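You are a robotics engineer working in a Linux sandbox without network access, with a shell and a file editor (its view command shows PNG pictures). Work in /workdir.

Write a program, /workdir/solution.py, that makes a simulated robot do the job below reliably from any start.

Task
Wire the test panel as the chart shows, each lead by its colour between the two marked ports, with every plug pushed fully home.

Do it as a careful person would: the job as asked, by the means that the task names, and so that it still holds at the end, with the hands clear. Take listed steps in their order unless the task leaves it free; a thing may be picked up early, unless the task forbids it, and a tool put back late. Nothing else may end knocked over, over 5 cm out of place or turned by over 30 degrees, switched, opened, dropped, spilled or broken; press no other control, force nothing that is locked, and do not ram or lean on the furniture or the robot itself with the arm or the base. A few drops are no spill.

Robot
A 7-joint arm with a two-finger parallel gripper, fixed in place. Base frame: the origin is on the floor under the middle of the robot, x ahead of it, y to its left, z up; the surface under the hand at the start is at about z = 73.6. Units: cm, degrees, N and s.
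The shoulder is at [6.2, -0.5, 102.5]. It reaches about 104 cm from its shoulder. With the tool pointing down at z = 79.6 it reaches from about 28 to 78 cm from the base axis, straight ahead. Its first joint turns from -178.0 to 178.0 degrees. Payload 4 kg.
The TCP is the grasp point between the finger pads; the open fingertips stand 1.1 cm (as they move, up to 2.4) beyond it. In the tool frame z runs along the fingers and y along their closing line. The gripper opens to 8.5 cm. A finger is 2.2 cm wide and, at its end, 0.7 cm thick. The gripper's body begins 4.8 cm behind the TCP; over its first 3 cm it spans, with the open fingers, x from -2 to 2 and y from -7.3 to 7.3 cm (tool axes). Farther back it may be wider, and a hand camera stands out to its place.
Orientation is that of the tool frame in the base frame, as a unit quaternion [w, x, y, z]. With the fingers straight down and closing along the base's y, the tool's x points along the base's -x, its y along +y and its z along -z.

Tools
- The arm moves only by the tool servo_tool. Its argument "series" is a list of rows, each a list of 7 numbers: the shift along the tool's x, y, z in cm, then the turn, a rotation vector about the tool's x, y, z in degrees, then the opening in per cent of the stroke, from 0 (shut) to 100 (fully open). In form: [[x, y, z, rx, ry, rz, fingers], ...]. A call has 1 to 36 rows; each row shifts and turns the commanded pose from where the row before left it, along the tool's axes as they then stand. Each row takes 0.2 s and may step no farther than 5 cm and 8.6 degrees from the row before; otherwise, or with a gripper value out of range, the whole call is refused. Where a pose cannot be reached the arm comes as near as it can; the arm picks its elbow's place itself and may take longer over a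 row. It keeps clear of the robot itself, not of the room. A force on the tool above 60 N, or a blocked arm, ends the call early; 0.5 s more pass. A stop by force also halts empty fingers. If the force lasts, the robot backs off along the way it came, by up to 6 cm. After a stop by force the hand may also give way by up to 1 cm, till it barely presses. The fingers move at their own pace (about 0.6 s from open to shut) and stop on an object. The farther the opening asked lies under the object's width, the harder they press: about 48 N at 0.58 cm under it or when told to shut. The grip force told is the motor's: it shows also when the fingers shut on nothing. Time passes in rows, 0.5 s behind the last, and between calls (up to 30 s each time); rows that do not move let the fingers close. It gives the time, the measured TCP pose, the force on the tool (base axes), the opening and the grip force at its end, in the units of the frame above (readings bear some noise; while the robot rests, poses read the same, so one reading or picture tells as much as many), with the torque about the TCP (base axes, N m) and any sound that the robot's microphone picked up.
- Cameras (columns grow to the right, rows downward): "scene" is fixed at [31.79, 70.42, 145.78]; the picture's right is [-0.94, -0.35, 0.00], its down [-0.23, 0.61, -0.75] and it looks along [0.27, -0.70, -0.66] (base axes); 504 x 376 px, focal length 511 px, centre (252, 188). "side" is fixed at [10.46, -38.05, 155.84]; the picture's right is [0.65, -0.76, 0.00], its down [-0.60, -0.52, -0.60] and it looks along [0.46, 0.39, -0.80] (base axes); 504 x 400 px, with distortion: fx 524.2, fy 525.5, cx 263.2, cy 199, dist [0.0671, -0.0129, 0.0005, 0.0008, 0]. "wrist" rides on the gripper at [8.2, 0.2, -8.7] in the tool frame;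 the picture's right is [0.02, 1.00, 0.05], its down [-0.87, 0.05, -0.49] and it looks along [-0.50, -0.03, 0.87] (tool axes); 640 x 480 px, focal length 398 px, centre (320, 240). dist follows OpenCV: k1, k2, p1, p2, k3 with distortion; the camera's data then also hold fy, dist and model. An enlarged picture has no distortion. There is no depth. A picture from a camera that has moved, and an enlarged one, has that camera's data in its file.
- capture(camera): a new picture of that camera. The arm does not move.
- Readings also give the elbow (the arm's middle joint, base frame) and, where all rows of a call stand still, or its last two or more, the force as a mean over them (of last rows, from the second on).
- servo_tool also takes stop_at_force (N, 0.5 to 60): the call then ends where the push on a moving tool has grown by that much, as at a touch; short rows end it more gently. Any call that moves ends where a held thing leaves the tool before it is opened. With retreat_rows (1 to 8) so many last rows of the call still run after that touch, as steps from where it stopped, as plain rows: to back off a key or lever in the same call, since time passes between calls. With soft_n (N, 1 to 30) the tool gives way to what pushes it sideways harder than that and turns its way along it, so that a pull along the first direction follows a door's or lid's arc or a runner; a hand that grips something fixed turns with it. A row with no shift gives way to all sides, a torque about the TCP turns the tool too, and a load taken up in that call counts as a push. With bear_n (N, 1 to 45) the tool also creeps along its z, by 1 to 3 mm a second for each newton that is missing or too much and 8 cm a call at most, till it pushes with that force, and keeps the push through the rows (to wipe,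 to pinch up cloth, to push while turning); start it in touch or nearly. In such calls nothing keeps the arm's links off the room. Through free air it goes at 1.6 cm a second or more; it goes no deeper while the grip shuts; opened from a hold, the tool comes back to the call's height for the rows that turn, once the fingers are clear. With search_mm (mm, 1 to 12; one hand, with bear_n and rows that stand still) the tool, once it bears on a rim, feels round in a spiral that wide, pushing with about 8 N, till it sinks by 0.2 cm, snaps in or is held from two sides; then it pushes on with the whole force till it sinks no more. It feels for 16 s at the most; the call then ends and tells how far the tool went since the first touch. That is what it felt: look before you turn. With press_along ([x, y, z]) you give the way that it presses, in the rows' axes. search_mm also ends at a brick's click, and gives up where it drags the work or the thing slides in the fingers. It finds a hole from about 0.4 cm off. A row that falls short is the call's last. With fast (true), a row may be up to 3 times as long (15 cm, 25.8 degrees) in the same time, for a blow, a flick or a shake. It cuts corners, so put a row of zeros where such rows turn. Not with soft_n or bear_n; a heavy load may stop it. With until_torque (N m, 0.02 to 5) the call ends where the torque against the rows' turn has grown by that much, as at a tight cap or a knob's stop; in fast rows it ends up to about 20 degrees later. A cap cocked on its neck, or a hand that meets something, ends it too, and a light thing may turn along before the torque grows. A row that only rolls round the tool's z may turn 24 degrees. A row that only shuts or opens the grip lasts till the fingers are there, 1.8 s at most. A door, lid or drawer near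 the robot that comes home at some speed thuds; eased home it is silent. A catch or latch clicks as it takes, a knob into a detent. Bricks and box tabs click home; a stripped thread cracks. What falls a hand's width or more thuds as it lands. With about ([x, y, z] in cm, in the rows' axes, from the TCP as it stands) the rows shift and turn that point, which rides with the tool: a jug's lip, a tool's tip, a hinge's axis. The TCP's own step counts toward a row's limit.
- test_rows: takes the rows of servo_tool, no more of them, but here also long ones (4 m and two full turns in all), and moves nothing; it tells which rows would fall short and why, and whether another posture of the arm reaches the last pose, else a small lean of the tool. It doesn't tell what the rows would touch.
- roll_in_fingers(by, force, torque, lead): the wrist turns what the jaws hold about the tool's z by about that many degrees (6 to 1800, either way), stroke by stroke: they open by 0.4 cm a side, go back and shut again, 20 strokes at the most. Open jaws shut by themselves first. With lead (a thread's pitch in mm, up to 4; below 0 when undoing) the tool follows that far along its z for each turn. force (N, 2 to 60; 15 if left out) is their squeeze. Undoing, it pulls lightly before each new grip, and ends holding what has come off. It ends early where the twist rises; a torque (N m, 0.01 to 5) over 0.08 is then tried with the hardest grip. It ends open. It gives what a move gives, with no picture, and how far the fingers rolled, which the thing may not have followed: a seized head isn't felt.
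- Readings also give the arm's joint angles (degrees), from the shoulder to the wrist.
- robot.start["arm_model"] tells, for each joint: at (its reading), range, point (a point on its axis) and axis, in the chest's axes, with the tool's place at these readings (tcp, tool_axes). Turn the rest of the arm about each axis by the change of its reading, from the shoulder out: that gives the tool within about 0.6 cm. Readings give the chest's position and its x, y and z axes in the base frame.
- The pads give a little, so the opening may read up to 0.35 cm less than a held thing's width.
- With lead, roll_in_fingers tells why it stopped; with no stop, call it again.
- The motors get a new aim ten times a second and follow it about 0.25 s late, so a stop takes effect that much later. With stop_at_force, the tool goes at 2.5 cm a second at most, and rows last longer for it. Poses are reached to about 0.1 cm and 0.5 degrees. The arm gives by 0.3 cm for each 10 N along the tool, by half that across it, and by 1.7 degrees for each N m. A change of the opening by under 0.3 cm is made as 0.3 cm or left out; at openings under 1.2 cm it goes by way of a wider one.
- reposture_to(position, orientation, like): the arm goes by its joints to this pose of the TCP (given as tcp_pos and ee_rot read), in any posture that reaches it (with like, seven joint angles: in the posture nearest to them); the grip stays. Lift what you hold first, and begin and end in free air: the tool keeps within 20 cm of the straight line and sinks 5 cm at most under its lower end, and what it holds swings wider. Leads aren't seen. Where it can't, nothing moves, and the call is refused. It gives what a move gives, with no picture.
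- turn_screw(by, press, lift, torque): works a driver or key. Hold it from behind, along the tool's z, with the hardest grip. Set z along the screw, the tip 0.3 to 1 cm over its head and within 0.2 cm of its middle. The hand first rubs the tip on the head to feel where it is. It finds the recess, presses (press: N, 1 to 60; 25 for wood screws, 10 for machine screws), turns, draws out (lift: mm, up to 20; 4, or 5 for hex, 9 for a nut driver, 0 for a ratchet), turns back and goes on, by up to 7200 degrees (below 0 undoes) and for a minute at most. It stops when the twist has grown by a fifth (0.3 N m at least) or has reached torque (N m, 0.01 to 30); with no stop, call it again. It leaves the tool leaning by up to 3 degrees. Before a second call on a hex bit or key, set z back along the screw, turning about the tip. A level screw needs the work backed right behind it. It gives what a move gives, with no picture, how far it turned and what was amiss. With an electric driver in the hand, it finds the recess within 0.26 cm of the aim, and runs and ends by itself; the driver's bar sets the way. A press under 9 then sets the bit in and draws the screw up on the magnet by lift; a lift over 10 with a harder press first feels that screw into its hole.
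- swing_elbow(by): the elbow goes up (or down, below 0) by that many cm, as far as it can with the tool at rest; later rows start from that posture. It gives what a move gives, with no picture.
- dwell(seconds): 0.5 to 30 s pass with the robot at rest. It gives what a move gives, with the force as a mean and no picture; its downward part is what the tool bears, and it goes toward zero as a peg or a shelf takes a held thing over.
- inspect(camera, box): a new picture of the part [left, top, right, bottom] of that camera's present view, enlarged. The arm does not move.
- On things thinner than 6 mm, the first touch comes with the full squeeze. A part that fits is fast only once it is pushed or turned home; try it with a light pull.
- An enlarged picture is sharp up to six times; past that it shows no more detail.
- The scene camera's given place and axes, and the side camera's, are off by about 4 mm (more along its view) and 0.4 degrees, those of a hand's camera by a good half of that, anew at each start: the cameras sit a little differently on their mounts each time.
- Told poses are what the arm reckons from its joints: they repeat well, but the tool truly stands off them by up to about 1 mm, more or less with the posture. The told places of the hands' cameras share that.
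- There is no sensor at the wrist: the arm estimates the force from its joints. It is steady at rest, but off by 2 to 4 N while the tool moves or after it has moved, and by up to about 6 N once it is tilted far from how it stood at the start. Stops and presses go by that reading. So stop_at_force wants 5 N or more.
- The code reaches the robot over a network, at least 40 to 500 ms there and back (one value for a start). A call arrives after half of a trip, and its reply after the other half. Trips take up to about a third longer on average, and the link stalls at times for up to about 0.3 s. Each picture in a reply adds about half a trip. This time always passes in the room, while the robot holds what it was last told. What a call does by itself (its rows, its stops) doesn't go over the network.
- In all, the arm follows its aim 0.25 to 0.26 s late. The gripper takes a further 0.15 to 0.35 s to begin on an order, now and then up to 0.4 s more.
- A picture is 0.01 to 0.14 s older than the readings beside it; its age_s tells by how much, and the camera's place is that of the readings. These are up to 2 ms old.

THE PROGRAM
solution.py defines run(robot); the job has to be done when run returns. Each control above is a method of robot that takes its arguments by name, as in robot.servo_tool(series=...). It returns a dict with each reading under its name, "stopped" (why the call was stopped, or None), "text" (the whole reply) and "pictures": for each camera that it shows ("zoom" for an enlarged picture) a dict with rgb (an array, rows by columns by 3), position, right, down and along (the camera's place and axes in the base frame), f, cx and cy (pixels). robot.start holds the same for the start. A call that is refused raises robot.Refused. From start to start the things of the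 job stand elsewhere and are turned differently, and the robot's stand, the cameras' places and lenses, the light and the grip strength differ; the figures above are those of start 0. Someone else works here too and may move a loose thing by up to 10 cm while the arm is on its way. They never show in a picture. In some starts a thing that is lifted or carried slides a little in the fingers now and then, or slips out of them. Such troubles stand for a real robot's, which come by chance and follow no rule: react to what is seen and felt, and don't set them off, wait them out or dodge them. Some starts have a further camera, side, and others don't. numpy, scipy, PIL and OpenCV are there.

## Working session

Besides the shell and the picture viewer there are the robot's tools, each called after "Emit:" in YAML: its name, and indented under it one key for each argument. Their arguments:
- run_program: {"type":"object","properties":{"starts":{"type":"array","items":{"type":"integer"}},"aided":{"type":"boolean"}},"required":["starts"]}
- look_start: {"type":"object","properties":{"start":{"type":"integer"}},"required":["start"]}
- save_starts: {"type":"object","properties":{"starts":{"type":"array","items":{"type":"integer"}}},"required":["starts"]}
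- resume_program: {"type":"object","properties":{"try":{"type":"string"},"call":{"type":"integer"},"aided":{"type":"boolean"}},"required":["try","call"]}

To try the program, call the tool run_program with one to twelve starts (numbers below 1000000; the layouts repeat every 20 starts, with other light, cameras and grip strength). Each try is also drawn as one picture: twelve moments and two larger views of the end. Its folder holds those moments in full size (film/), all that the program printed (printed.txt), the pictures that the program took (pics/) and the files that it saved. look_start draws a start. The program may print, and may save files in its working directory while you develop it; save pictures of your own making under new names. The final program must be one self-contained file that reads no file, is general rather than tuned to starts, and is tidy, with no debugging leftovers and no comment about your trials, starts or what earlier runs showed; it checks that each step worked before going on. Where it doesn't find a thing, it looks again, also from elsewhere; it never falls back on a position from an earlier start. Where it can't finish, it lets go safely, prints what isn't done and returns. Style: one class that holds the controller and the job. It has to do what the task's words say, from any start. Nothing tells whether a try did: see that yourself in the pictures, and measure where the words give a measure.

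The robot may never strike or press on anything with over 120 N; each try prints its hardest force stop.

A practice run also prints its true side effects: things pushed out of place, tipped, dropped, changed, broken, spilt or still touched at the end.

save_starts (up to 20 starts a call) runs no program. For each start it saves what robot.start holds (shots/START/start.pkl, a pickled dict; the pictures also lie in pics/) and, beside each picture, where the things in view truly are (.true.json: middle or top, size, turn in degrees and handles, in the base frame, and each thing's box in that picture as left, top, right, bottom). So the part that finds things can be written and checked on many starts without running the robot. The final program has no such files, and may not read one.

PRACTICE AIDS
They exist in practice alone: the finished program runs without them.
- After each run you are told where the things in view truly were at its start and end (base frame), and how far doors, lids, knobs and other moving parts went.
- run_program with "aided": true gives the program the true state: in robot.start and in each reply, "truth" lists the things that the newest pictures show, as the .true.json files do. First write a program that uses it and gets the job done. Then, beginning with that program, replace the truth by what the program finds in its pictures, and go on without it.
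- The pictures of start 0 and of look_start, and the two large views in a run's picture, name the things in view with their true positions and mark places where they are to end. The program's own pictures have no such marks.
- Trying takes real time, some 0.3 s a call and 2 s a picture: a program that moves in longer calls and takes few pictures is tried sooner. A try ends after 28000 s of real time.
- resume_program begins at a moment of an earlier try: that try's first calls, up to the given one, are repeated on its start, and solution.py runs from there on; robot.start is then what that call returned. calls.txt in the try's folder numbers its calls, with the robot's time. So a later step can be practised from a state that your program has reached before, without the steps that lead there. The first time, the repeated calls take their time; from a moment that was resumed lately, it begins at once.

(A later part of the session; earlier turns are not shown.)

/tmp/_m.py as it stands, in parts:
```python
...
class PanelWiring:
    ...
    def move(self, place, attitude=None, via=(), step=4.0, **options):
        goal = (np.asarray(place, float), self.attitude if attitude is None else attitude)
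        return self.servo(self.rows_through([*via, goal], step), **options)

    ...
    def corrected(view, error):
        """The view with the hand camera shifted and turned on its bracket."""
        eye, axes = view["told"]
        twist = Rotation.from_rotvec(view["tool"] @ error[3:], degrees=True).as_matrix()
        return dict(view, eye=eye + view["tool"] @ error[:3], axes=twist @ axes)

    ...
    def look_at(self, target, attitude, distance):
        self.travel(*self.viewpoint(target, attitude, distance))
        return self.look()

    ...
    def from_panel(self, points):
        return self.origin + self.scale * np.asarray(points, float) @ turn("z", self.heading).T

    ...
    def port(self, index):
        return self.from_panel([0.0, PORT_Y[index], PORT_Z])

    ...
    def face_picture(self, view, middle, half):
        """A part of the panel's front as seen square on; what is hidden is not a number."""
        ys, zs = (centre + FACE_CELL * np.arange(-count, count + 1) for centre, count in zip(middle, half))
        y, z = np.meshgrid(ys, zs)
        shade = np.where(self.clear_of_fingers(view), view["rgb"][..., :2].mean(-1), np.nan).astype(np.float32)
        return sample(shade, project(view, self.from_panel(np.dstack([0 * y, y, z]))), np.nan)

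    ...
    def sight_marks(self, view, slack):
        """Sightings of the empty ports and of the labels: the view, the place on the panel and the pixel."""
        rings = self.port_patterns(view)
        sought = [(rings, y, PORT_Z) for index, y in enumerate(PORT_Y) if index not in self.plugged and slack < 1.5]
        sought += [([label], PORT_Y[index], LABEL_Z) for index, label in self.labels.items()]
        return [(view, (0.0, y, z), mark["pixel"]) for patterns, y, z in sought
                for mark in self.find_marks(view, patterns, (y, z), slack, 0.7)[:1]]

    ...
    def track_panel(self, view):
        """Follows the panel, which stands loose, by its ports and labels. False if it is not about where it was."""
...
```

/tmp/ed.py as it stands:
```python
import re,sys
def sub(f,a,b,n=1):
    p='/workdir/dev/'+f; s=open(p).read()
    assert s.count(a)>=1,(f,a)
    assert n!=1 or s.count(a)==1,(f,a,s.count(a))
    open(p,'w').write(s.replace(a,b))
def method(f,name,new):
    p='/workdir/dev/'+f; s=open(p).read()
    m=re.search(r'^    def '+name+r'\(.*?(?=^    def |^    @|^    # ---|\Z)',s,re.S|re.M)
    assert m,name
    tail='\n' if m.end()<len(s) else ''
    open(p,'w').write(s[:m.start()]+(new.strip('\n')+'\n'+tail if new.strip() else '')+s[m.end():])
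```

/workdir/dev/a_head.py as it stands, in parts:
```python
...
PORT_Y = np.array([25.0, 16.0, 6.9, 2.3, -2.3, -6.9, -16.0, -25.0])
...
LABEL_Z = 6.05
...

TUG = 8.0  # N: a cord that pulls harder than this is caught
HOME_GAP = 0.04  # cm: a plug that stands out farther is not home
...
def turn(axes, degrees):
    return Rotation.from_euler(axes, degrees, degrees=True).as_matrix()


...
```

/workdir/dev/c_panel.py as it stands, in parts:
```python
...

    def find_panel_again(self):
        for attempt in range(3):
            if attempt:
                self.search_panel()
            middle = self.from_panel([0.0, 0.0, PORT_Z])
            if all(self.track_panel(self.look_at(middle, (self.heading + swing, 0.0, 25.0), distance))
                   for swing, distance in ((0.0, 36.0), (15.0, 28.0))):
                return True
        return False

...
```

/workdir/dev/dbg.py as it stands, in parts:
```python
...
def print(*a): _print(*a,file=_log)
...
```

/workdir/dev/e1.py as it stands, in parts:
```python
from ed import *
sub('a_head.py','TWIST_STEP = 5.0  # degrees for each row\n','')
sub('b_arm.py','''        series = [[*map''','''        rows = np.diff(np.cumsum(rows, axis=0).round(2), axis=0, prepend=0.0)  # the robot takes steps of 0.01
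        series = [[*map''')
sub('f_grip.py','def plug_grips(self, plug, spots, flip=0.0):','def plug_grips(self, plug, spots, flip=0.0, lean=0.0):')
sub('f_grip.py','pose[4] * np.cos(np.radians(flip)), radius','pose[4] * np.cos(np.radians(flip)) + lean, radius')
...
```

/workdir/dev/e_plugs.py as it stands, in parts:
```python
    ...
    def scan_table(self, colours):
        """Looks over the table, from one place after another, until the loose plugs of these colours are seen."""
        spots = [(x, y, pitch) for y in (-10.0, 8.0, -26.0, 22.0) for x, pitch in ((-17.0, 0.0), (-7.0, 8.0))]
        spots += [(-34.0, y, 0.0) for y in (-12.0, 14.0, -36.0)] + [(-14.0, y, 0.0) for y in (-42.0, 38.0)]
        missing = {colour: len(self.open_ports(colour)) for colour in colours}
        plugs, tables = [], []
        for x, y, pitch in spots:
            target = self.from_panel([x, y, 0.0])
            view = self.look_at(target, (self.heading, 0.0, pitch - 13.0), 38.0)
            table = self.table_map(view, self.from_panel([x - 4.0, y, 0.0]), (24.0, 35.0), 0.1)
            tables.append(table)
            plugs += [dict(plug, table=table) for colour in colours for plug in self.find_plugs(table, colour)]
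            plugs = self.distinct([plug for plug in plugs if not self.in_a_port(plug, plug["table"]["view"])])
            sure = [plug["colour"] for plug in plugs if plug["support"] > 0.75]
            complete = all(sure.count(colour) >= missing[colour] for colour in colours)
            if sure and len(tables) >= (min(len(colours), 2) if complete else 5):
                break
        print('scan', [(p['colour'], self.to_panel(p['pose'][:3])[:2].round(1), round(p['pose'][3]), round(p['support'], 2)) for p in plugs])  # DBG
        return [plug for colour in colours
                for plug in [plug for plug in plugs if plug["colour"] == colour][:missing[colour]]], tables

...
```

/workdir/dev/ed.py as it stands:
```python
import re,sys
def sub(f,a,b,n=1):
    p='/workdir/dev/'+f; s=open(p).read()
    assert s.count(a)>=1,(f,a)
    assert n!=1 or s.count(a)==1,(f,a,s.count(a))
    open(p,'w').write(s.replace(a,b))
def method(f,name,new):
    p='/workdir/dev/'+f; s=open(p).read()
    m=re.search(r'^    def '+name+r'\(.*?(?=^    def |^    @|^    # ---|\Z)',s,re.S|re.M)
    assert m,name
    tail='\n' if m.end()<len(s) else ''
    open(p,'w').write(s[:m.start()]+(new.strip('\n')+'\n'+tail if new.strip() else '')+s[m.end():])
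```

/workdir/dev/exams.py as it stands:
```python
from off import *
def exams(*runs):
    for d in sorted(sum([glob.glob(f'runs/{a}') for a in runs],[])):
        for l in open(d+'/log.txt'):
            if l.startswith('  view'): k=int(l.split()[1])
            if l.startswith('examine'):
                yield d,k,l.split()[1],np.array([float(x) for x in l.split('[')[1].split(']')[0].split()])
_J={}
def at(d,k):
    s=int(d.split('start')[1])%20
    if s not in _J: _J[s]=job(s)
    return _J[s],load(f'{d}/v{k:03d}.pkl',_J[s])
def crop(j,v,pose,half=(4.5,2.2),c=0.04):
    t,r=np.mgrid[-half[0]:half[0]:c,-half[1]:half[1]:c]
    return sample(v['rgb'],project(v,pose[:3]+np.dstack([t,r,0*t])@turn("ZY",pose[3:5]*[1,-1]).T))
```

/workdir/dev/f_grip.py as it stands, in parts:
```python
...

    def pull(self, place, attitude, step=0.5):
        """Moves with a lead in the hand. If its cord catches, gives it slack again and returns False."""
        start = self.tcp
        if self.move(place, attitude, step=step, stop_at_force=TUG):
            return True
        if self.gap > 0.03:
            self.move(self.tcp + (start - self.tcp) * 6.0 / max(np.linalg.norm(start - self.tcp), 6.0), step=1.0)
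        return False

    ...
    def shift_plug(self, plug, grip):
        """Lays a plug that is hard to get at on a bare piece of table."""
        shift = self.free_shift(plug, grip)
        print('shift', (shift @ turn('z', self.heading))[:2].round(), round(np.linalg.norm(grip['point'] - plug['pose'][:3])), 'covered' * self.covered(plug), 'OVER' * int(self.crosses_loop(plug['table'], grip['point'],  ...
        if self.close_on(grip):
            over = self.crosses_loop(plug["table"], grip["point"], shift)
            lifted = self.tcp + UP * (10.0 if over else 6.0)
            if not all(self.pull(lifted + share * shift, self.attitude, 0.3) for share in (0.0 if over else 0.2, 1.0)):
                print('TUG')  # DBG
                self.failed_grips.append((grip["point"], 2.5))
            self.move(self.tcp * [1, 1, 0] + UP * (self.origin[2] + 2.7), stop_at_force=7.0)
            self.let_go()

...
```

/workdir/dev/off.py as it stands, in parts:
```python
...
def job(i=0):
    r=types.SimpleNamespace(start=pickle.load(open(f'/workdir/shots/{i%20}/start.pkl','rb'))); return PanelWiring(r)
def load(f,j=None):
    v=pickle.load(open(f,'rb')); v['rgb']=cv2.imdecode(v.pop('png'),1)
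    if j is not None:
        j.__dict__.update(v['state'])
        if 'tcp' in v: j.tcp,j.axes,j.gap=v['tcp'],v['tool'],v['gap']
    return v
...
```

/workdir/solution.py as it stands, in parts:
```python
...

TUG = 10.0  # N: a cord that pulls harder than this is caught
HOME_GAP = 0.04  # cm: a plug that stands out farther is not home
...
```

```bash
cd /workdir && cat > dev/t1.py <<'E'
from ed import *
sub('a_head.py','TUG = 8.0','TUG = 10.0')
sub('f_grip.py','def pull(self, place, attitude, step=0.5):','def pull(self, place, attitude, step=1.5, force=TUG):')
sub('f_grip.py','if self.move(place, attitude, step=step, stop_at_force=TUG):','if self.move(place, attitude, step=step, stop_at_force=force):')
sub('f_grip.py','''            if not all(self.pull(lifted + share * shift, self.attitude, 0.3) for share in (0.0 if over else 0.2, 1.0)):''','''            way = (lifted + (0.0 if over else 0.2) * shift, lifted + shift)
            if not all(self.pull(place, self.attitude, step=0.3, force=7.0) for place in way):''')
E
./py dev/t1.py; cat > dev/t2.py <<'E'
from exams import *
import io,contextlib
from multiprocessing import Pool
def labels(j,d):
    ld=lambda k: load(f'{d}/v{k:03d}.pkl')
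    k = next(k for k in range(8, 30) if np.abs(ld(k)['state']['mount_error']).max() > 0.01)
    j.__dict__.update({a: b for a, b in ld(k)['state'].items() if a in ('origin', 'heading', 'scale', 'mount_error')})
    views = [j.corrected(ld(i), j.mount_error) for i in range(k - 8, k)]
    inward = turn("z", j.heading)[:, 0]; j.labels={}
    for index, y in enumerate(PORT_Y):
        lines = [j.port(index) - view["eye"] for view in views]
        for best in np.argsort([-(line @ inward) / (line @ line) for line in lines]):
            label = j.face_picture(views[best], (y, LABEL_Z), (50, 18))
            if not np.isnan(label).any():
                j.labels[index] = label; break
def one(d):
    j=job(int(d.split('start')[1])); labels(j,d); out=[]; new=False
    for l in open(d+'/log.txt'):
        if l.startswith('=== round'): new=True
        if l.startswith('  view') and new:
            new=False; k=int(l.split()[1]); v=load(f'{d}/v{k:03d}.pkl',j); p=j.from_panel([[0,25,4],[0,-25,4]])
            with contextlib.redirect_stdout(io.StringIO()):
                n=len(j.sight_marks(v,0.5)); ok=j.track_panel(v)
            out.append('%d:%d%s%.1f'%(k,n,'+' if ok else 'X',np.linalg.norm(p-j.from_panel([[0,25,4],[0,-25,4]]),axis=1).max()))
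    return d[5:]+' '+' '.join(out)
with Pool(8) as P:
    for s in P.map(one,sorted(glob.glob('runs/027_*')+glob.glob('runs/015_start[67][02478]'))): print(s)
E
./py dev/t2.py; nproc
```

```text
015_start60 13:6+0.1 19:5+0.0 24:4+0.1 30:4+0.0 33:4+0.1 36:4+0.1 41:4+0.1 47:4+0.1 52:4+0.1 57:3+0.0
015_start67 13:7+0.1 20:7+0.1 25:7+0.1 31:6+0.1 36:5+0.1 42:4+0.1 47:4+0.1 52:3+0.1 55:3+0.1
015_start68 13:7+0.1 22:7+0.1 27:7+0.2 34:7+0.1 43:6+0.1 48:5+0.1 54:4+0.1 57:4+0.1 62:3+0.2 68:3+0.1 72:3+0.1
015_start72 19:6+0.1 25:6+0.1 30:6+0.1 36:6+0.1 39:6+0.1 44:6+0.1 50:5+0.1 55:5+0.1 58:5+0.1 63:4+0.1
015_start74 13:7+0.2 19:7+0.1 24:7+0.2 30:6+0.2 35:5+0.1 44:4+0.2 47:4+0.2 52:4+0.2 59:4+0.2 68:3+0.1
015_start77 13:7+0.1 17:7+0.1 23:7+0.1 26:7+0.1 31:8+0.2 36:7+0.2 42:6+0.1 47:6+0.0 51:6+0.2 57:5+0.2 60:5+0.1 63:5+0.1 68:4+0.3 71:4+0.1 76:3+0.1
027_start100 13:7+0.1 19:5+0.2 24:4+0.2 30:5+0.1 35:5+0.2 41:4+0.1 48:4+0.1 51:4+0.2 56:3+0.2
027_start101 13:10+0.1 19:9+0.1 22:9+0.1 27:8+0.1 33:8+0.1 38:8+0.0 44:7+0.1 49:6+0.1 54:5+0.1
027_start102 13:6+0.0 19:7+0.0 22:6+0.0 25:7+0.0 30:6+0.1 36:6+0.0 41:5+0.0 47:4+0.0 52:4+0.1 57:3+0.0
027_start103 13:7+0.0 19:6+0.1 24:6+0.1 30:6+0.0 35:6+0.0 41:5+0.0 46:4+0.0 51:3+0.0
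027_start104 13:6+0.1 19:6+0.1 24:6+0.1 30:5+0.1 35:4+0.1 41:4+0.1 46:4+0.1 51:3+0.1
027_start106 13:6+0.0 19:6+0.1 30:6+0.0 36:6+0.1 41:6+0.1 45:6+0.1 51:5+0.1 56:4+0.1 61:3+0.1 64:3+0.0
027_start107 13:8+0.1 19:8+0.1 24:7+0.1 30:6+0.1 35:5+0.1 41:4+0.1 46:4+0.1 51:3+0.1 54:3+0.1
027_start109 13:7+0.1 19:6+0.1 24:6+0.0 30:5+0.0 33:5+0.0 38:5+0.1 44:4+0.1 47:4+0.0 52:3+0.1 57:3+0.1
027_start115 13:8+0.1 19:7+0.1 24:8+0.1 30:7+0.1 35:6+0.1 41:5+0.1 46:5+0.1 49:5+0.1 55:4+0.1 64:4+0.1 69:0X0.0 81:4+0.1 85:4+0.1
027_start116 13:6+0.2 19:5+0.1 24:5+0.1 30:5+0.1 35:4+0.1 41:4+0.1 46:3+0.1 51:2+0.1
027_start45 13:6+0.1 19:6+0.0 24:6+0.1 30:6+0.1 33:6+0.1 38:5+0.0 44:4+0.0 49:3+0.1 54:3+0.0
027_start73 13:6+0.1 22:9+0.0 27:8+0.0 36:7+0.0 41:5+0.1 50:4+0.1 63:4+0.0 72:4+0.1
2
```

```bash
cd /workdir && cat > dev/t1.py <<'E'
from ed import *
sub('e_plugs.py','''            target = self.from_panel([x, y, 0.0])
            view = self.look_at(target, (self.heading, 0.0, pitch - 13.0), 38.0)
''','''            view = self.look_at(self.from_panel([x, y, 0.0]), (self.heading, 0.0, pitch), 38.0)
            if not tables and len(self.sight_marks(view, 0.5)) < 2 and self.find_panel_again():
                view = self.look_at(self.from_panel([x, y, 0.0]), (self.heading, 0.0, pitch), 38.0)
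''')
sub('e_plugs.py','((-17.0, 0.0), (-7.0, 8.0))]','((-17.0, -13.0), (-7.0, -5.0))]')
sub('e_plugs.py','[(-34.0, y, 0.0) for y in (-12.0, 14.0, -36.0)] + [(-14.0, y, 0.0) for y in (-42.0, 38.0)]','[(-34.0, y, -13.0) for y in (-12.0, 14.0, -36.0)] + [(-14.0, y, -13.0) for y in (-42.0, 38.0)]')
sub('c_panel.py','''    def find_panel_again(self):
''','''    def find_panel_again(self):
        print('AGAIN')  # DBG
''')
E
./py dev/t1.py; ./mk full; cat br dev/brief.py | head -40
```

```text
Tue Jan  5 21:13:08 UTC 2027
#!/bin/sh
python3 dev/brief.py "$@" | sed 's/stopped in row \([0-9]*\): the force[ a-z]*/row\1 /g; s/ Not done: no [a-z]* plug is fully home in p\?//g; s/ end-\?0\.[01] snap//g; s/ G(0\.0,-\?0\.[01])//g'
import sys,re
for d in sys.argv[1:]:
    print('#####',d); cur=''; pushes=[]
    def flush():
        global cur,pushes
        if pushes: cur+=' P(%s n%d max%.0f end%s %s)'%(pushes[0][0],len(pushes),max(p[2] for p in pushes),pushes[-1][1],'snap' if pushes[-1][3]=='True' else 'NO'); pushes=[]
    v=0
    for l in open(d+'/log.txt'):
        l=l.rstrip()
        if l.startswith('  . '):
            if 'reach' in l: flush(); cur+=' OOR'
            elif 'blocked' in l: flush(); cur+=' BLOCK'
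            m=re.search(r"heard: ([^']*)",l)
            if m and m.group(1)!='snap': flush(); cur+=' HEARD:'+m.group(1)
            continue
        if l.startswith('  view'): v=int(l.split()[1])+1; continue
        m=re.match(r'  push (\w+) (\d) \[ *(\S+).*\] (\S+) (\w+)',l)
        if m: pushes.append((m.group(2),'%.1f'%float(m.group(3)),float(m.group(4)),m.group(5))); continue
        flush()
        if l.startswith('==='): print(cur); cur='r%s c%s v%d:'%(l.split()[2],l.split()[-1],v)
        elif l.startswith('examine'): cur+=' ex-'+l.split()[1]
        elif l.startswith('grip'): cur+=' G(%.1f,%.1f)'%(float(re.search(r"'cost': ([-\d.e]+)",l).group(1)),float(l.split()[-1]))
        elif l.startswith('track'):
            m=re.search(r'(\d+) (True|False) \[(.*)\] (\S+)',l); x=[float(a) for a in m.group(3).split()]
            if m.group(2)=='False': cur+=' T!'
            elif max(map(abs,x))>0.15 or abs(float(m.group(4)))>0.4: cur+=' T(%.1f,%.1f,%.1f)'%(x[0],x[1],float(m.group(4)))
        elif l.startswith('gap'): a=l.split(); cur+=' ok'+a[1] if -0.15<float(a[3])<0.03 and float(a[4])>0.75 else ' gap%s=%.2f/%s'%(a[1],float(a[3]),a[4])
        elif l.startswith('scan'): cur+=' s%d'%l.count('array')
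        elif l.startswith('chart'): cur+=' chart%d'%(l.count("'")//2)
        elif l.startswith('survey'): cur+=' survey %s %.3f'%(l.split()[1],float(l.split()[2]))
        elif l.startswith('held'):
            m=re.search(r"array\(\[(.*)\]\)",l)
            if m:
                x=[float(a) for a in m.group(1).split(',')]
                if max(map(abs,x[:3]))>0.22 or abs(x[4]-x[5])>3: cur+=' H%s(%.1f,%.1f,%.1f,%.0f)'%(l.split()[2],*x[:3],x[4]-x[5])
        elif l.startswith(('efforts','  rel','  #')): pass
        else: cur+=' '+l[:40]
    print(cur)
```

Emit:
run_program:
  starts: [115,125,128,130,131,132,133,134,135,137,138,139]

```text
start 115: the program ran to its end; ended at 978 s after 370 calls; force stops 0; side effects: none; picture: runs/029_start115/film.png
truly, at the start (base frame, cm): black patch lead middle [57.8, -11.1, 73.9]; black patch plug middle [58.8, -2.0, 74.3], turned 164.0 degrees; black patch plug middle [66.3, 2.7, 74.2], turned 141.0 degrees; white patch lead middle [61.2, -24.9, 74.4]; white patch plug middle [58.3, -15.6, 74.3], turned -168.0 degrees; white patch plug middle [62.7, -15.3, 74.3], turned -176.0 degrees; red patch lead middle [58.4, 8.2, 74.0]; red patch plug middle [48.8, 6.1, 74.2], turned -99.0 degrees; red patch plug middle [50.0, 14.9, 74.3], turned -125.0 degrees; blue patch lead middle [50.0, -14.7, 74.0]; blue patch plug middle [50.3, 0.1, 74.2], turned 153.0 degrees; blue patch plug middle [49.8, -4.7, 74.3], turned -34.0 degrees; test panel middle [77.3, 7.5, 78.0], turned -93.0 degrees
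truly, at the end (base frame, cm): black patch lead middle [60.4, 18.7, 75.9]; black patch plug middle [70.2, 10.2, 77.7], turned 82.0 degrees; black patch plug middle [71.3, 33.4, 77.7], turned 84.0 degrees; white patch lead middle [64.0, 18.9, 75.7]; white patch plug middle [71.1, 24.2, 77.7], turned -93.0 degrees; white patch plug middle [70.7, 14.9, 77.7], turned 86.0 degrees; red patch lead middle [62.5, -4.4, 75.5]; red patch plug middle [70.0, 0.8, 77.7], turned 87.0 degrees; red patch plug middle [69.5, -8.5, 77.7], turned 87.0 degrees; blue patch lead middle [63.5, -10.6, 75.3]; blue patch plug middle [69.1, -17.7, 77.7], turned 85.0 degrees; blue patch plug middle [70.2, 5.5, 77.7], turned 84.0 degrees; test panel middle [77.4, 7.5, 78.0], turned -93.0 degrees

start 125: the program ran to its end; ended at 759 s after 309 calls; force stops 0; side effects: none; picture: runs/029_start125/film.png
truly, at the start (base frame, cm): black patch lead middle [45.4, -16.3, 73.5]; black patch plug middle [44.5, -4.6, 73.8], turned -173.0 degrees; black patch plug middle [51.5, -1.9, 73.8], turned 166.0 degrees; white patch lead middle [49.8, -21.7, 73.5]; white patch plug middle [51.6, -11.7, 73.8], turned 154.0 degrees; white patch plug middle [54.6, -13.9, 73.8], turned 155.0 degrees; red patch lead middle [53.2, 3.0, 73.6]; red patch plug middle [46.5, 7.7, 73.8], turned -139.0 degrees; red patch plug middle [44.0, 6.7, 73.8], turned -122.0 degrees; blue patch lead middle [34.4, -9.9, 73.5]; blue patch plug middle [32.5, 1.5, 73.8], turned -157.0 degrees; blue patch plug middle [39.1, 4.2, 73.8], turned 128.0 degrees
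truly, at the end (base frame, cm): black patch lead middle [55.2, 25.7, 74.6]; black patch plug middle [69.1, 35.1, 77.3], turned 78.0 degrees; black patch plug middle [65.1, 11.5, 77.3], turned 75.0 degrees; white patch lead middle [59.3, 22.8, 75.4]; white patch plug middle [66.2, 16.2, 77.3], turned 80.0 degrees; white patch plug middle [67.7, 25.7, 77.3], turned 81.0 degrees; red patch lead middle [57.4, -3.0, 75.0]; red patch plug middle [63.7, 1.8, 77.3], turned 80.0 degrees; red patch plug middle [62.2, -7.7, 77.4], turned 83.0 degrees; blue patch lead middle [51.0, -5.5, 74.4]; blue patch plug middle [64.6, 6.6, 77.3], turned 79.0 degrees; blue patch plug middle [60.6, -17.0, 77.3], turned 79.0 degrees; test panel middle [72.2, 7.8, 77.6], turned -99.0 degrees

start 128: the program ran to its end; ended at 851 s after 336 calls; force stops 0; side effects: none; picture: runs/029_start128/film.png
truly, at the start (base frame, cm): black patch lead middle [56.6, -35.3, 73.5]; black patch plug middle [50.2, -22.9, 73.7], turned -46.0 degrees; black patch plug middle [62.1, -23.6, 73.7], turned -133.0 degrees; white patch lead middle [57.9, -15.1, 73.5]; white patch plug middle [53.0, -6.6, 73.7], turned -166.0 degrees; white patch plug middle [57.1, -5.6, 73.7], turned -167.0 degrees; red patch lead middle [59.9, 4.0, 73.4]; red patch plug middle [50.4, 2.7, 73.7], turned -93.0 degrees; red patch plug middle [50.7, 4.2, 73.7], turned -88.0 degrees; blue patch lead middle [41.7, -24.6, 73.4]; blue patch plug middle [43.3, -14.0, 73.7], turned -180.0 degrees; blue patch plug middle [43.2, -9.2, 73.7], turned -166.0 degrees
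truly, at the end (base frame, cm): black patch lead middle [65.3, 17.7, 75.3]; black patch plug middle [73.6, 4.7, 77.2], turned -81.0 degrees; black patch plug middle [78.0, 27.8, 77.2], turned 79.0 degrees; white patch lead middle [67.7, 14.4, 74.8]; white patch plug middle [76.5, 18.6, 77.2], turned -101.0 degrees; white patch plug middle [74.7, 9.4, 77.2], turned 79.0 degrees; red patch lead middle [63.9, -9.9, 75.8]; red patch plug middle [72.1, -4.7, 77.2], turned 79.0 degrees; red patch plug middle [70.3, -14.0, 77.2], turned 79.0 degrees; blue patch lead middle [60.8, -9.6, 74.4]; blue patch plug middle [68.6, -23.1, 77.2], turned 79.0 degrees; blue patch plug middle [72.9, 0.0, 77.2], turned 79.0 degrees; test panel middle [80.4, 1.0, 77.5], turned -101.0 degrees

start 130: the program ran to its end; ended at 967 s after 382 calls; force stops 0; side effects: none; picture: runs/029_start130/film.png
truly, at the start (base frame, cm): black patch lead middle [52.5, -12.8, 74.3]; black patch plug middle [46.4, 0.0, 74.6], turned -165.0 degrees; black patch plug middle [56.6, 1.0, 74.6], turned 149.0 degrees; white patch lead middle [59.2, -15.6, 74.3]; white patch plug middle [58.5, -5.5, 74.6], turned 177.0 degrees; white patch plug middle [61.9, -6.8, 74.6], turned 165.0 degrees; red patch lead middle [59.5, 9.4, 74.3]; red patch plug middle [49.8, 8.4, 74.6], turned -96.0 degrees; red patch plug middle [50.3, 12.8, 74.7], turned -99.0 degrees; blue patch lead middle [36.8, -22.7, 74.2]; blue patch plug middle [39.4, -8.4, 74.6], turned 154.0 degrees; blue patch plug middle [42.8, -10.5, 74.6], turned 153.0 degrees
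truly, at the end (base frame, cm): black patch lead middle [63.4, 18.2, 77.2]; black patch plug middle [70.5, 8.7, 78.2], turned 84.0 degrees; black patch plug middle [72.7, 33.0, 78.2], turned 84.0 degrees; white patch lead middle [66.6, 13.4, 78.7]; white patch plug middle [71.2, 13.6, 78.2], turned 84.0 degrees; white patch plug middle [72.0, 23.3, 78.2], turned 86.0 degrees; red patch lead middle [65.8, -0.7, 78.0]; red patch plug middle [68.9, -10.8, 78.2], turned -96.0 degrees; red patch plug middle [69.8, -1.1, 78.2], turned 84.0 degrees; blue patch lead middle [58.7, -11.1, 76.7]; blue patch plug middle [68.0, -20.5, 78.2], turned 85.0 degrees; blue patch plug middle [70.3, 3.8, 78.2], turned 84.0 degrees; test panel middle [77.9, 5.6, 78.5], turned -95.0 degrees

start 131: the program ran to its end; ended at 936 s after 373 calls; force stops 0; side effects: none; picture: runs/029_start131/film.png
truly, at the start (base frame, cm): black patch lead middle [23.7, -44.9, 74.0]; black patch plug middle [36.8, -41.0, 74.3], turned 93.0 degrees; black patch plug middle [37.5, -45.1, 74.3], turned 97.0 degrees; white patch lead middle [24.2, -54.4, 74.1]; white patch plug middle [27.0, -45.1, 74.3], turned 157.0 degrees; white patch plug middle [31.0, -47.7, 74.4], turned 143.0 degrees; red patch lead middle [40.8, -38.2, 74.4]; red patch plug middle [33.0, -33.6, 74.3], turned -20.0 degrees; red patch plug middle [42.9, -27.1, 74.3], turned 179.0 degrees; blue patch lead middle [19.5, -43.3, 74.0]; blue patch plug middle [29.3, -32.2, 74.3], turned 110.0 degrees; blue patch plug middle [31.1, -37.3, 74.3], turned 140.0 degrees; test panel middle [50.4, -54.8, 77.9], turned -150.0 degrees
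truly, at the end (base frame, cm): black patch lead middle [52.7, -31.4, 75.0]; black patch plug middle [68.4, -36.4, 77.6], turned 27.0 degrees; black patch plug middle [48.9, -47.6, 77.6], turned 21.0 degrees; white patch lead middle [52.0, -38.1, 75.5]; white patch plug middle [60.8, -41.0, 77.6], turned 17.0 degrees; white patch plug middle [53.0, -45.5, 77.6], turned 29.0 degrees; red patch lead middle [33.8, -48.5, 76.1]; red patch plug middle [41.1, -52.3, 77.6], turned 29.0 degrees; red patch plug middle [33.3, -56.8, 77.7], turned 20.0 degrees; blue patch lead middle [26.9, -50.9, 76.1]; blue patch plug middle [25.5, -61.2, 77.6], turned 30.0 degrees; blue patch plug middle [45.0, -50.0, 77.6], turned 29.0 degrees; test panel middle [50.4, -54.9, 77.9], turned -150.0 degrees

start 132: the program ran to its end; ended at 821 s after 356 calls; force stops 0; side effects: none; picture: runs/029_start132/film.png
truly, at the start (base frame, cm): black patch lead middle [49.1, 8.1, 74.7]; black patch plug middle [44.7, 21.3, 75.0], turned -171.0 degrees; black patch plug middle [48.7, 21.9, 75.0], turned -171.0 degrees; white patch lead middle [53.4, 7.7, 74.9]; white patch plug middle [52.7, 17.4, 75.0], turned 177.0 degrees; white patch plug middle [56.1, 17.1, 75.0], turned 175.0 degrees; red patch lead middle [47.9, 31.5, 75.3]; red patch plug middle [39.7, 24.3, 75.0], turned -31.0 degrees; red patch plug middle [43.6, 29.7, 75.0], turned -4.0 degrees; blue patch lead middle [38.0, -5.7, 74.7]; blue patch plug middle [34.2, 9.3, 75.0], turned 167.0 degrees; blue patch plug middle [36.7, 6.0, 75.1], turned -156.0 degrees; test panel middle [67.2, 31.9, 79.0], turned -84.0 degrees; wiring chart middle [86.7, 31.8, 88.1], turned -84.0 degrees
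truly, at the end (base frame, cm): black patch lead middle [47.9, 44.5, 75.8]; black patch plug middle [59.3, 33.6, 78.6], turned 94.0 degrees; black patch plug middle [56.8, 58.0, 78.6], turned 96.0 degrees; white patch lead middle [50.5, 42.6, 77.0]; white patch plug middle [59.1, 38.6, 78.7], turned 95.0 degrees; white patch plug middle [58.1, 48.3, 78.7], turned 96.0 degrees; red patch lead middle [52.3, 19.4, 77.1]; red patch plug middle [60.6, 23.8, 78.7], turned 93.0 degrees; red patch plug middle [61.6, 14.0, 78.7], turned 96.0 degrees; blue patch lead middle [54.9, 12.2, 76.0]; blue patch plug middle [62.6, 4.3, 78.7], turned 95.0 degrees; blue patch plug middle [60.1, 28.7, 78.7], turned 95.0 degrees; test panel middle [67.2, 31.9, 79.0], turned -84.0 degrees

start 133: the program ran to its end; ended at 761 s after 332 calls; force stops 0; side effects: none; picture: runs/029_start133/film.png
truly, at the start (base frame, cm): black patch lead middle [42.7, -2.2, 74.4]; black patch plug middle [37.0, 10.3, 74.7], turned -165.0 degrees; black patch plug middle [40.9, 11.3, 74.7], turned -165.0 degrees; white patch lead middle [62.3, -4.4, 74.5]; white patch plug middle [57.3, 0.2, 74.7], turned -168.0 degrees; white patch plug middle [64.9, 7.9, 74.8], turned 167.0 degrees; red patch lead middle [51.5, 25.7, 75.2]; red patch plug middle [45.6, 20.6, 74.7], turned -176.0 degrees; red patch plug middle [43.1, 23.3, 74.7], turned -66.0 degrees; blue patch lead middle [51.7, -7.8, 74.5]; blue patch plug middle [36.3, -2.3, 74.7], turned -118.0 degrees; blue patch plug middle [48.1, 4.2, 74.7], turned -96.0 degrees
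truly, at the end (base frame, cm): black patch lead middle [48.8, 38.2, 75.4]; black patch plug middle [58.7, 51.6, 77.8], turned 88.0 degrees; black patch plug middle [62.8, 30.9, 77.8], turned 98.0 degrees; white patch lead middle [54.7, 35.8, 76.7]; white patch plug middle [62.2, 35.1, 77.8], turned 101.0 degrees; white patch plug middle [60.5, 43.4, 77.8], turned 101.0 degrees; red patch lead middle [57.8, 17.0, 76.1]; red patch plug middle [66.4, 14.1, 77.8], turned 100.0 degrees; red patch plug middle [64.7, 22.4, 77.8], turned 100.0 degrees; blue patch lead middle [60.3, 13.3, 75.7]; blue patch plug middle [68.0, 5.9, 77.8], turned 104.0 degrees; blue patch plug middle [63.9, 26.7, 77.8], turned 101.0 degrees; test panel middle [69.8, 30.0, 78.1], turned -79.0 degrees

start 134: the program ran to its end; ended at 826 s after 336 calls; force stops 0; side effects: none; picture: runs/029_start134/film.png
truly, at the start (base frame, cm): black patch lead middle [48.5, 4.1, 75.2]; black patch plug middle [46.4, 15.1, 75.6], turned -39.0 degrees; black patch plug middle [42.0, 15.9, 75.5], turned -161.0 degrees; white patch lead middle [56.2, 7.5, 75.6]; white patch plug middle [58.7, 16.9, 75.5], turned 154.0 degrees; white patch plug middle [62.3, 15.1, 75.5], turned 154.0 degrees; red patch lead middle [51.5, 23.4, 75.2]; red patch plug middle [42.1, 26.3, 75.5], turned -124.0 degrees; red patch plug middle [44.4, 29.8, 75.5], turned -125.0 degrees; blue patch lead middle [40.5, -2.9, 75.3]; blue patch plug middle [36.4, 5.4, 75.5], turned -59.0 degrees; blue patch plug middle [35.0, 11.0, 75.6], turned -65.0 degrees; test panel middle [73.4, 28.1, 79.5], turned -86.0 degrees
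truly, at the end (base frame, cm): black patch lead middle [57.9, 44.9, 77.8]; black patch plug middle [65.6, 30.0, 79.1], turned -83.0 degrees; black patch plug middle [63.9, 54.3, 79.1], turned 93.0 degrees; white patch lead middle [57.0, 40.0, 77.2]; white patch plug middle [64.8, 44.7, 79.1], turned -86.0 degrees; white patch plug middle [65.5, 35.0, 79.1], turned 93.0 degrees; red patch lead middle [60.1, 13.4, 77.6]; red patch plug middle [66.5, 20.2, 79.1], turned 94.0 degrees; red patch plug middle [67.2, 10.4, 79.2], turned 94.0 degrees; blue patch lead middle [62.8, 8.0, 76.4]; blue patch plug middle [67.9, 0.8, 79.2], turned -88.0 degrees; blue patch plug middle [66.2, 25.1, 79.1], turned 85.0 degrees; test panel middle [73.4, 28.1, 79.5], turned -86.0 degrees

start 135: the program ran to its end; ended at 905 s after 343 calls; force stops 0; side effects: none; picture: runs/029_start135/film.png
truly, at the start (base frame, cm): black patch lead middle [57.7, -11.1, 74.0]; black patch plug middle [58.8, -2.2, 74.3], turned 167.0 degrees; black patch plug middle [66.3, 2.6, 74.2], turned 138.0 degrees; white patch lead middle [61.1, -24.8, 74.6]; white patch plug middle [58.3, -15.6, 74.3], turned -81.0 degrees; white patch plug middle [62.5, -15.3, 74.2], turned -176.0 degrees; red patch lead middle [58.3, 8.2, 74.0]; red patch plug middle [48.9, 6.1, 74.2], turned -101.0 degrees; red patch plug middle [49.9, 15.1, 74.3], turned -126.0 degrees; blue patch lead middle [49.8, -14.8, 74.0]; blue patch plug middle [50.4, 0.1, 74.2], turned 152.0 degrees; blue patch plug middle [49.9, -5.5, 74.2], turned -41.0 degrees
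truly, at the end (base frame, cm): black patch lead middle [60.6, 18.2, 76.5]; black patch plug middle [70.2, 10.3, 77.7], turned 83.0 degrees; black patch plug middle [71.3, 33.5, 77.7], turned 84.0 degrees; white patch lead middle [63.1, 21.3, 76.1]; white patch plug middle [71.1, 24.3, 77.7], turned -93.0 degrees; white patch plug middle [70.6, 14.9, 77.7], turned 84.0 degrees; red patch lead middle [63.1, -3.4, 76.3]; red patch plug middle [69.5, -8.5, 77.7], turned -93.0 degrees; red patch plug middle [70.0, 0.8, 77.7], turned 87.0 degrees; blue patch lead middle [61.8, -7.5, 75.6]; blue patch plug middle [70.2, 5.5, 77.7], turned 86.0 degrees; blue patch plug middle [69.1, -17.7, 77.7], turned 87.0 degrees; test panel middle [77.4, 7.5, 78.0], turned -93.0 degrees

start 137: the program ran to its end; ended at 804 s after 345 calls; force stops 0; side effects: none; picture: runs/029_start137/film.png
truly, at the start (base frame, cm): black patch lead middle [56.3, -1.0, 73.6]; black patch plug middle [53.7, 12.5, 73.9], turned -179.0 degrees; black patch plug middle [57.7, 12.6, 73.9], turned -179.0 degrees; white patch lead middle [49.4, -12.0, 73.9]; white patch plug middle [52.7, -2.7, 73.9], turned 148.0 degrees; white patch plug middle [55.5, -5.3, 73.9], turned 147.0 degrees; red patch lead middle [55.1, 16.8, 73.8]; red patch plug middle [46.8, 18.7, 74.0], turned -114.0 degrees; red patch plug middle [45.6, 16.9, 73.9], turned -93.0 degrees; blue patch lead middle [43.3, -4.4, 73.6]; blue patch plug middle [40.5, 7.6, 73.9], turned -145.0 degrees; blue patch plug middle [41.0, 9.6, 73.9], turned -158.0 degrees
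truly, at the end (base frame, cm): black patch lead middle [58.3, 35.5, 74.6]; black patch plug middle [71.7, 45.4, 77.1], turned 83.0 degrees; black patch plug middle [69.1, 23.8, 77.1], turned 81.0 degrees; white patch lead middle [63.0, 34.8, 75.4]; white patch plug middle [69.8, 28.1, 77.1], turned 83.0 degrees; white patch plug middle [70.9, 36.8, 77.1], turned 82.0 degrees; red patch lead middle [60.1, 10.8, 75.2]; red patch plug middle [67.2, 6.3, 77.1], turned 83.0 degrees; red patch plug middle [68.2, 15.0, 77.1], turned 83.0 degrees; blue patch lead middle [58.8, 6.5, 75.3]; blue patch plug middle [66.1, -2.3, 77.1], turned 84.0 degrees; blue patch plug middle [68.8, 19.4, 77.1], turned 83.0 degrees; test panel middle [75.6, 20.8, 77.4], turned -97.0 degrees

start 138: the program ran to its end; ended at 706 s after 305 calls; force stops 0; side effects: none; picture: runs/029_start138/film.png
truly, at the start (base frame, cm): black patch lead middle [49.4, -4.3, 75.2]; black patch plug middle [55.2, 7.0, 75.6], turned 146.0 degrees; black patch plug middle [57.3, 6.9, 75.6], turned 160.0 degrees; white patch lead middle [50.5, 17.3, 75.3]; white patch plug middle [46.0, 23.6, 75.6], turned -16.0 degrees; white patch plug middle [54.0, 27.9, 75.6], turned 148.0 degrees; red patch lead middle [44.4, 32.0, 76.0]; red patch plug middle [36.9, 31.4, 75.6], turned -154.0 degrees; red patch plug middle [35.3, 36.3, 75.6], turned -105.0 degrees; blue patch lead middle [42.0, 9.9, 75.4]; blue patch plug middle [32.5, 22.3, 75.7], turned -155.0 degrees; blue patch plug middle [34.7, 17.6, 75.6], turned -122.0 degrees; test panel middle [65.7, 34.5, 79.0], turned -75.0 degrees
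truly, at the end (base frame, cm): black patch lead middle [46.1, 41.6, 76.2]; black patch plug middle [58.8, 34.9, 78.7], turned 102.0 degrees; black patch plug middle [53.2, 55.3, 78.7], turned 105.0 degrees; white patch lead middle [49.3, 40.9, 77.0]; white patch plug middle [57.9, 39.1, 78.7], turned -61.0 degrees; white patch plug middle [55.6, 47.2, 78.7], turned -74.0 degrees; red patch lead middle [59.1, 19.5, 76.9]; red patch plug middle [61.3, 26.6, 78.7], turned 105.0 degrees; red patch plug middle [63.5, 18.4, 78.7], turned 106.0 degrees; blue patch lead middle [55.7, 16.2, 76.6]; blue patch plug middle [60.2, 30.8, 78.7], turned 105.0 degrees; blue patch plug middle [65.8, 10.3, 78.7], turned 107.0 degrees; test panel middle [65.8, 34.5, 79.0], turned -75.0 degrees

start 139: the program ran to its end; ended at 1282 s after 519 calls; force stops 0; side effects: none; picture: runs/029_start139/film.png
truly, at the start (base frame, cm): black patch lead middle [53.3, -7.3, 73.6]; black patch plug middle [51.6, 6.3, 73.9], turned 177.0 degrees; black patch plug middle [55.6, 6.2, 73.9], turned 177.0 degrees; white patch lead middle [53.8, -19.5, 74.0]; white patch plug middle [49.7, -10.9, 73.9], turned -166.0 degrees; white patch plug middle [53.9, -10.1, 73.9], turned -170.0 degrees; red patch lead middle [54.1, 14.2, 73.6]; red patch plug middle [45.5, 13.7, 73.9], turned -106.0 degrees; red patch plug middle [44.5, 16.7, 74.0], turned -104.0 degrees; blue patch lead middle [38.2, -12.8, 73.6]; blue patch plug middle [35.4, -3.0, 73.9], turned -124.0 degrees; blue patch plug middle [33.0, -0.3, 73.9], turned -106.0 degrees; test panel middle [72.1, 11.0, 77.4], turned -97.0 degrees
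truly, at the end (base frame, cm): black patch lead middle [55.6, 25.4, 74.7]; black patch plug middle [65.7, 13.9, 77.0], turned -103.0 degrees; black patch plug middle [68.4, 35.3, 77.1], turned -97.0 degrees; white patch lead middle [59.6, 25.6, 76.0]; white patch plug middle [66.5, 18.3, 77.1], turned 81.0 degrees; white patch plug middle [67.5, 26.8, 77.1], turned 83.0 degrees; red patch lead middle [56.6, 0.6, 76.0]; red patch plug middle [64.8, 5.2, 77.1], turned 83.0 degrees; red patch plug middle [63.8, -3.3, 77.1], turned 83.0 degrees; blue patch lead middle [56.5, 1.2, 77.6]; blue patch plug middle [62.7, -11.8, 77.1], turned 82.0 degrees; blue patch plug middle [65.4, 9.6, 77.1], turned 80.0 degrees; test panel middle [72.2, 10.9, 77.4], turned -97.0 degrees
```

```bash
cd /workdir && ./br2 runs/029_* | grep -v "^ survey"; ./py dev/clear.py runs/029_*
```

```text
##### runs/029_start115
ok2 r1 c55 v19: s1 ex-white G(0.4,0.1) P(1 n8 max8) ok1
ok3 r3 c121 v30: s1 ex-black shift [-10.  -7.] 9 G(0.5,0.0)
ok0 ok4 ok7 r7 c237 v49: s2 ex-red shift [-5. -2.] 3
r8 c254 v52: s2 ex-red shift [ 3. -4.] 4 covered G(0.4,-0.0)
ok5 r10 c303 v60: s1 ex-red shift [-1. -6.] 4
ok6 ALLOK
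##### runs/029_start125
ok3 r1 c52 v19: s1 ex-black G(0.4,-0.0) SLID22 [-0.2 -0.1 -0.2  3.7] P(0 n5 max5) ok0
ok2 ok1 ok4 r5 c178 v42: s1 ex-blue SLID45 [-0.5 -0.1 -0.2  7.4] P(7 n6 max6) T(-0.2,0.1,0.1) ok7
r6 c213 v48: s2 ex-red shift [-5.  0.] 3 G(0.4,0.0)
ok5 r8 c260 v56: s1 ex-red P(6 n5 max6) ok6 ok0 T(0.2,-0.1,-0.1) ok1 ok2 ok3 ok4 ok5 ok6 ok7 END [0, 1, 2, 3, 4, 5, 6, 7] real 1220.2395997047424
##### runs/029_start128
ok2 ok1 ok3 ok0 r4 c154 v42: s3 ex-red shift [-3. -5.] 3 G(0.7,0.0)
r5 c179 v49: POSTURE s5 ex-red P(5 n3 max2) ok5
ok6 ok4 r8 c287 v72: s1 ex-blue P(7 n5 max7) ok7 T(0.2,-0.0,-0.1)
ALLOK
##### runs/029_start130
ok2 ok1 ok4 ok7 r4 c159 v43: s4 ex-red shift [-0.  5.] 3 G(0.4,-0.0)
ok5 r6 c210 v53: s1 ex-red shift [ -5. -11.] 5 covered G(0.4,0.1)
r7 c224 v56: s1 ex-red shift [ -5. -11.] 6 covered G(0.6,-0.0)
r8 c238 v59: s1 ex-red shift [ -5. -10.] 4 covered G(0.8,-0.0)
r9 c252 v62: s1 ex-red shift [-4. -5.] 3 covered G(1.3,0.1)
r10 c269 v65: POSTURE s3 ex-black P(3 n5 max4) ok3
ok0 r12 c333 v76: s1 ex-red G(1.9,0.3) SLID79 [-0.2  0.  -0.1  4.4] P(6 n5 max8) ok6
ALLOK
##### runs/029_start131
ok2 r1 c57 v20: s1 ex-white shift [-6.  6.] 2
r2 c74 v23: s1 ex-white P(1 n10 max11) ok1
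ok3 ok0 ok4 ok7 r7 c240 v50: s2 ex-red shift [1. 5.] 3
r8 c257 v53: POSTURE s2 ex-red P(5 n7 max8) ok5
r9 c290 v58: s1 ex-red shift [-2. -7.] 5 covered G(0.3,0.3)
r10 c304 v61: s1 ex-red shift [-2. -8.] 6 G(0.5,0.0)
r11 c321 v64: s1 ex-red SLID67 [-0.2 -0.   0.1  4.5] P(6 n8 max9) ok6
ALLOK
##### runs/029_start132
ok2 ok1 ok3 ok0 r4 c143 v35: s4 ex-blue G(0.2,0.6)
r5 c158 v39: POSTURE s4 ex-blue P(4 n6 max7) ok4
r6 c192 v45: s1 ex-blue POSTURE shift [ 6. -1.] 13 G(0.6,0.0)
ok7 ok5 r9 c287 v67: s1 ex-red shift [-9. -4.] 3 covered
ok6 ALLOK
##### runs/029_start133
 REFUSED 0 survey 46 0.038 chart8
ok2 ok1 ok5 ok6 ok3 r5 c199 v50: s1 ex-black SLID53 [-0.1 -0.  -0.1  4. ] P(0 n3 max7) ok0
ok4 r7 c264 v64: s1 ex-blue G(0.4,0.0) P(7 n6 max7) ok7
ALLOK
##### runs/029_start134
ok2 r1 c57 v22: s1 ex-white G(0.4,0.3) P(1 n4 max3) ok1
ok5 ok6 ok3 r5 c197 v50: s1 ex-black shift [-5.  2.] 3
r6 c215 v53: POSTURE s1 ex-black P(0 n3 max4) ok0
ok4 r8 c285 v67: s1 ex-blue P(7 n6 max7) ok7 gap0=-0.06/0.59 ok1 ok2 ok3 ok4 ok5 ok6 ok7 END [0, 1, 2, 3, 4, 5, 6, 7] real 1206.5236921310425
##### runs/029_start135
r0 c20 v13: s8 ex-white BLIND17 P(2 n9 max10) ok2
r1 c56 v19: s1 ex-white BLIND22 P(1 n8 max10) ok1
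ok3 r3 c122 v30: s1 ex-black shift [-8. -5.] 5
r4 c139 v33: s1 ex-black BLIND36 P(0 n6 max7) ok0
r5 c170 v38: s4 ex-blue BLIND42 P(4 n9 max10) ok4
r6 c206 v44: s1 ex-blue BLIND47 P(7 n6 max9) ok7
r7 c238 v49: s2 ex-red shift [1. 5.] 1 G(0.4,-0.0)
r8 c255 v52: s2 ex-red BLIND55 P(5 n8 max10) ok5
r9 c288 v57: s1 ex-red BLIND60 P(6 n11 max10 end0.4 snap) ok6
ALLOK
##### runs/029_start137
r0 c20 v13: s9 ex-white G(0.4,0.0) P(2 n4 max6) ok2
r1 c52 v19: s1 ex-white SLID22 [-0.1  0.   0.1 13.6] UNFIT FAIL 1.25 None gap1=0.17/0.12
ok1 ok3 ok0 r5 c169 v40: s5 ex-red shift [ 2. -6.] 3
r6 c188 v44: POSTURE s5 ex-red P(5 n4 max4) ok5
ok6 r8 c250 v55: s2 ex-blue shift [1. 5.] 2
ok4 ok7 ALLOK
##### runs/029_start138
ok2 r1 c50 v19: s1 ex-white shift [-7.  0.] 3
ok1 ok5 ok6 ok3 ok0 ok4 ok7 ALLOK
##### runs/029_start139
ok2 r1 c57 v19: s1 ex-white FAIL 1.21 None gap1=0.20/0.13
r2 c80 v23: s1 ex-white shift [-7. -3.] 2 G(0.5,0.3)
r3 c97 v26: s1 ex-white shift [ 5. -6.] 1 G(0.7,-0.0)
r4 c114 v29: s1 ex-white shift [-2.  5.] 2 G(0.5,0.0)
r5 c131 v32: s9 ex-white G(0.8,0.0) P(1 n9 max10) gap1=0.03/1.0
r6 c173 v41: s6 ex-blue shift [3. 4.] 2
r7 c192 v45: POSTURE s6 ex-blue P(4 n9 max9) ok4
ok7 r9 c278 v64: s4 ex-red shift [ 4. -3.] 4 covered
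ok5 ok6 ok3 r13 c400 v85: s1 ex-black ok3 DRAW 83 shift [-9.  1.] 9 covered G(0.5,0.3)
r14 c422 v92: s1 ex-black ok3 DRAW 82 shift [-3. -4.] 17 covered G(0.8,-0.0)
r15 c449 v100: s1 ex-black shift [-7.  3.] 3 covered G(1.3,0.0)
ok0 ALLOK
029_start115 p2:9N p1:8N p3:8N p0:7N p4:8N p7:9N p5:8N p6:8N
029_start125 p3:7N p0:5N p2:5N p1:5N p4:7N p7:6N(MOVED0.2) p5:7N p6:6N
029_start128 p2:4N p1:3N p3:7N p0:5N p5:2N p6:8N p4:7N p7:7N
029_start130 p2:7N p1:6N p4:6N p7:6N p5:6N p3:4N p0:9N p6:8N
029_start131 p2:8N p1:11N p3:5N p0:7N p4:7N p7:8N p5:8N p6:9N
029_start132 p2:8N p1:6N p3:10N p0:6N p4:7N p7:7N p5:6N p6:7N
029_start133 p2:5N p1:8N p5:8N p6:7N p3:6N p0:7N p4:6N p7:7N
029_start134 p2:5N p1:3N p5:6N p6:9N p3:4N p0:4N p4:7N p7:7N
029_start135 p2:10N p1:10N p3:7N p0:7N p4:10N p7:9N p5:10N p6:10N
029_start137 p2:6N p1:6N p3:6N p0:6N p5:4N p6:7N p4:7N p7:10N
029_start138 p2:4N p1:3N p5:8N p6:6N p3:5N p0:4N p4:5N p7:6N
029_start139 p2:9N p1:10N p4:9N p7:8N p5:8N p6:8N p3:8N p0:8N
```

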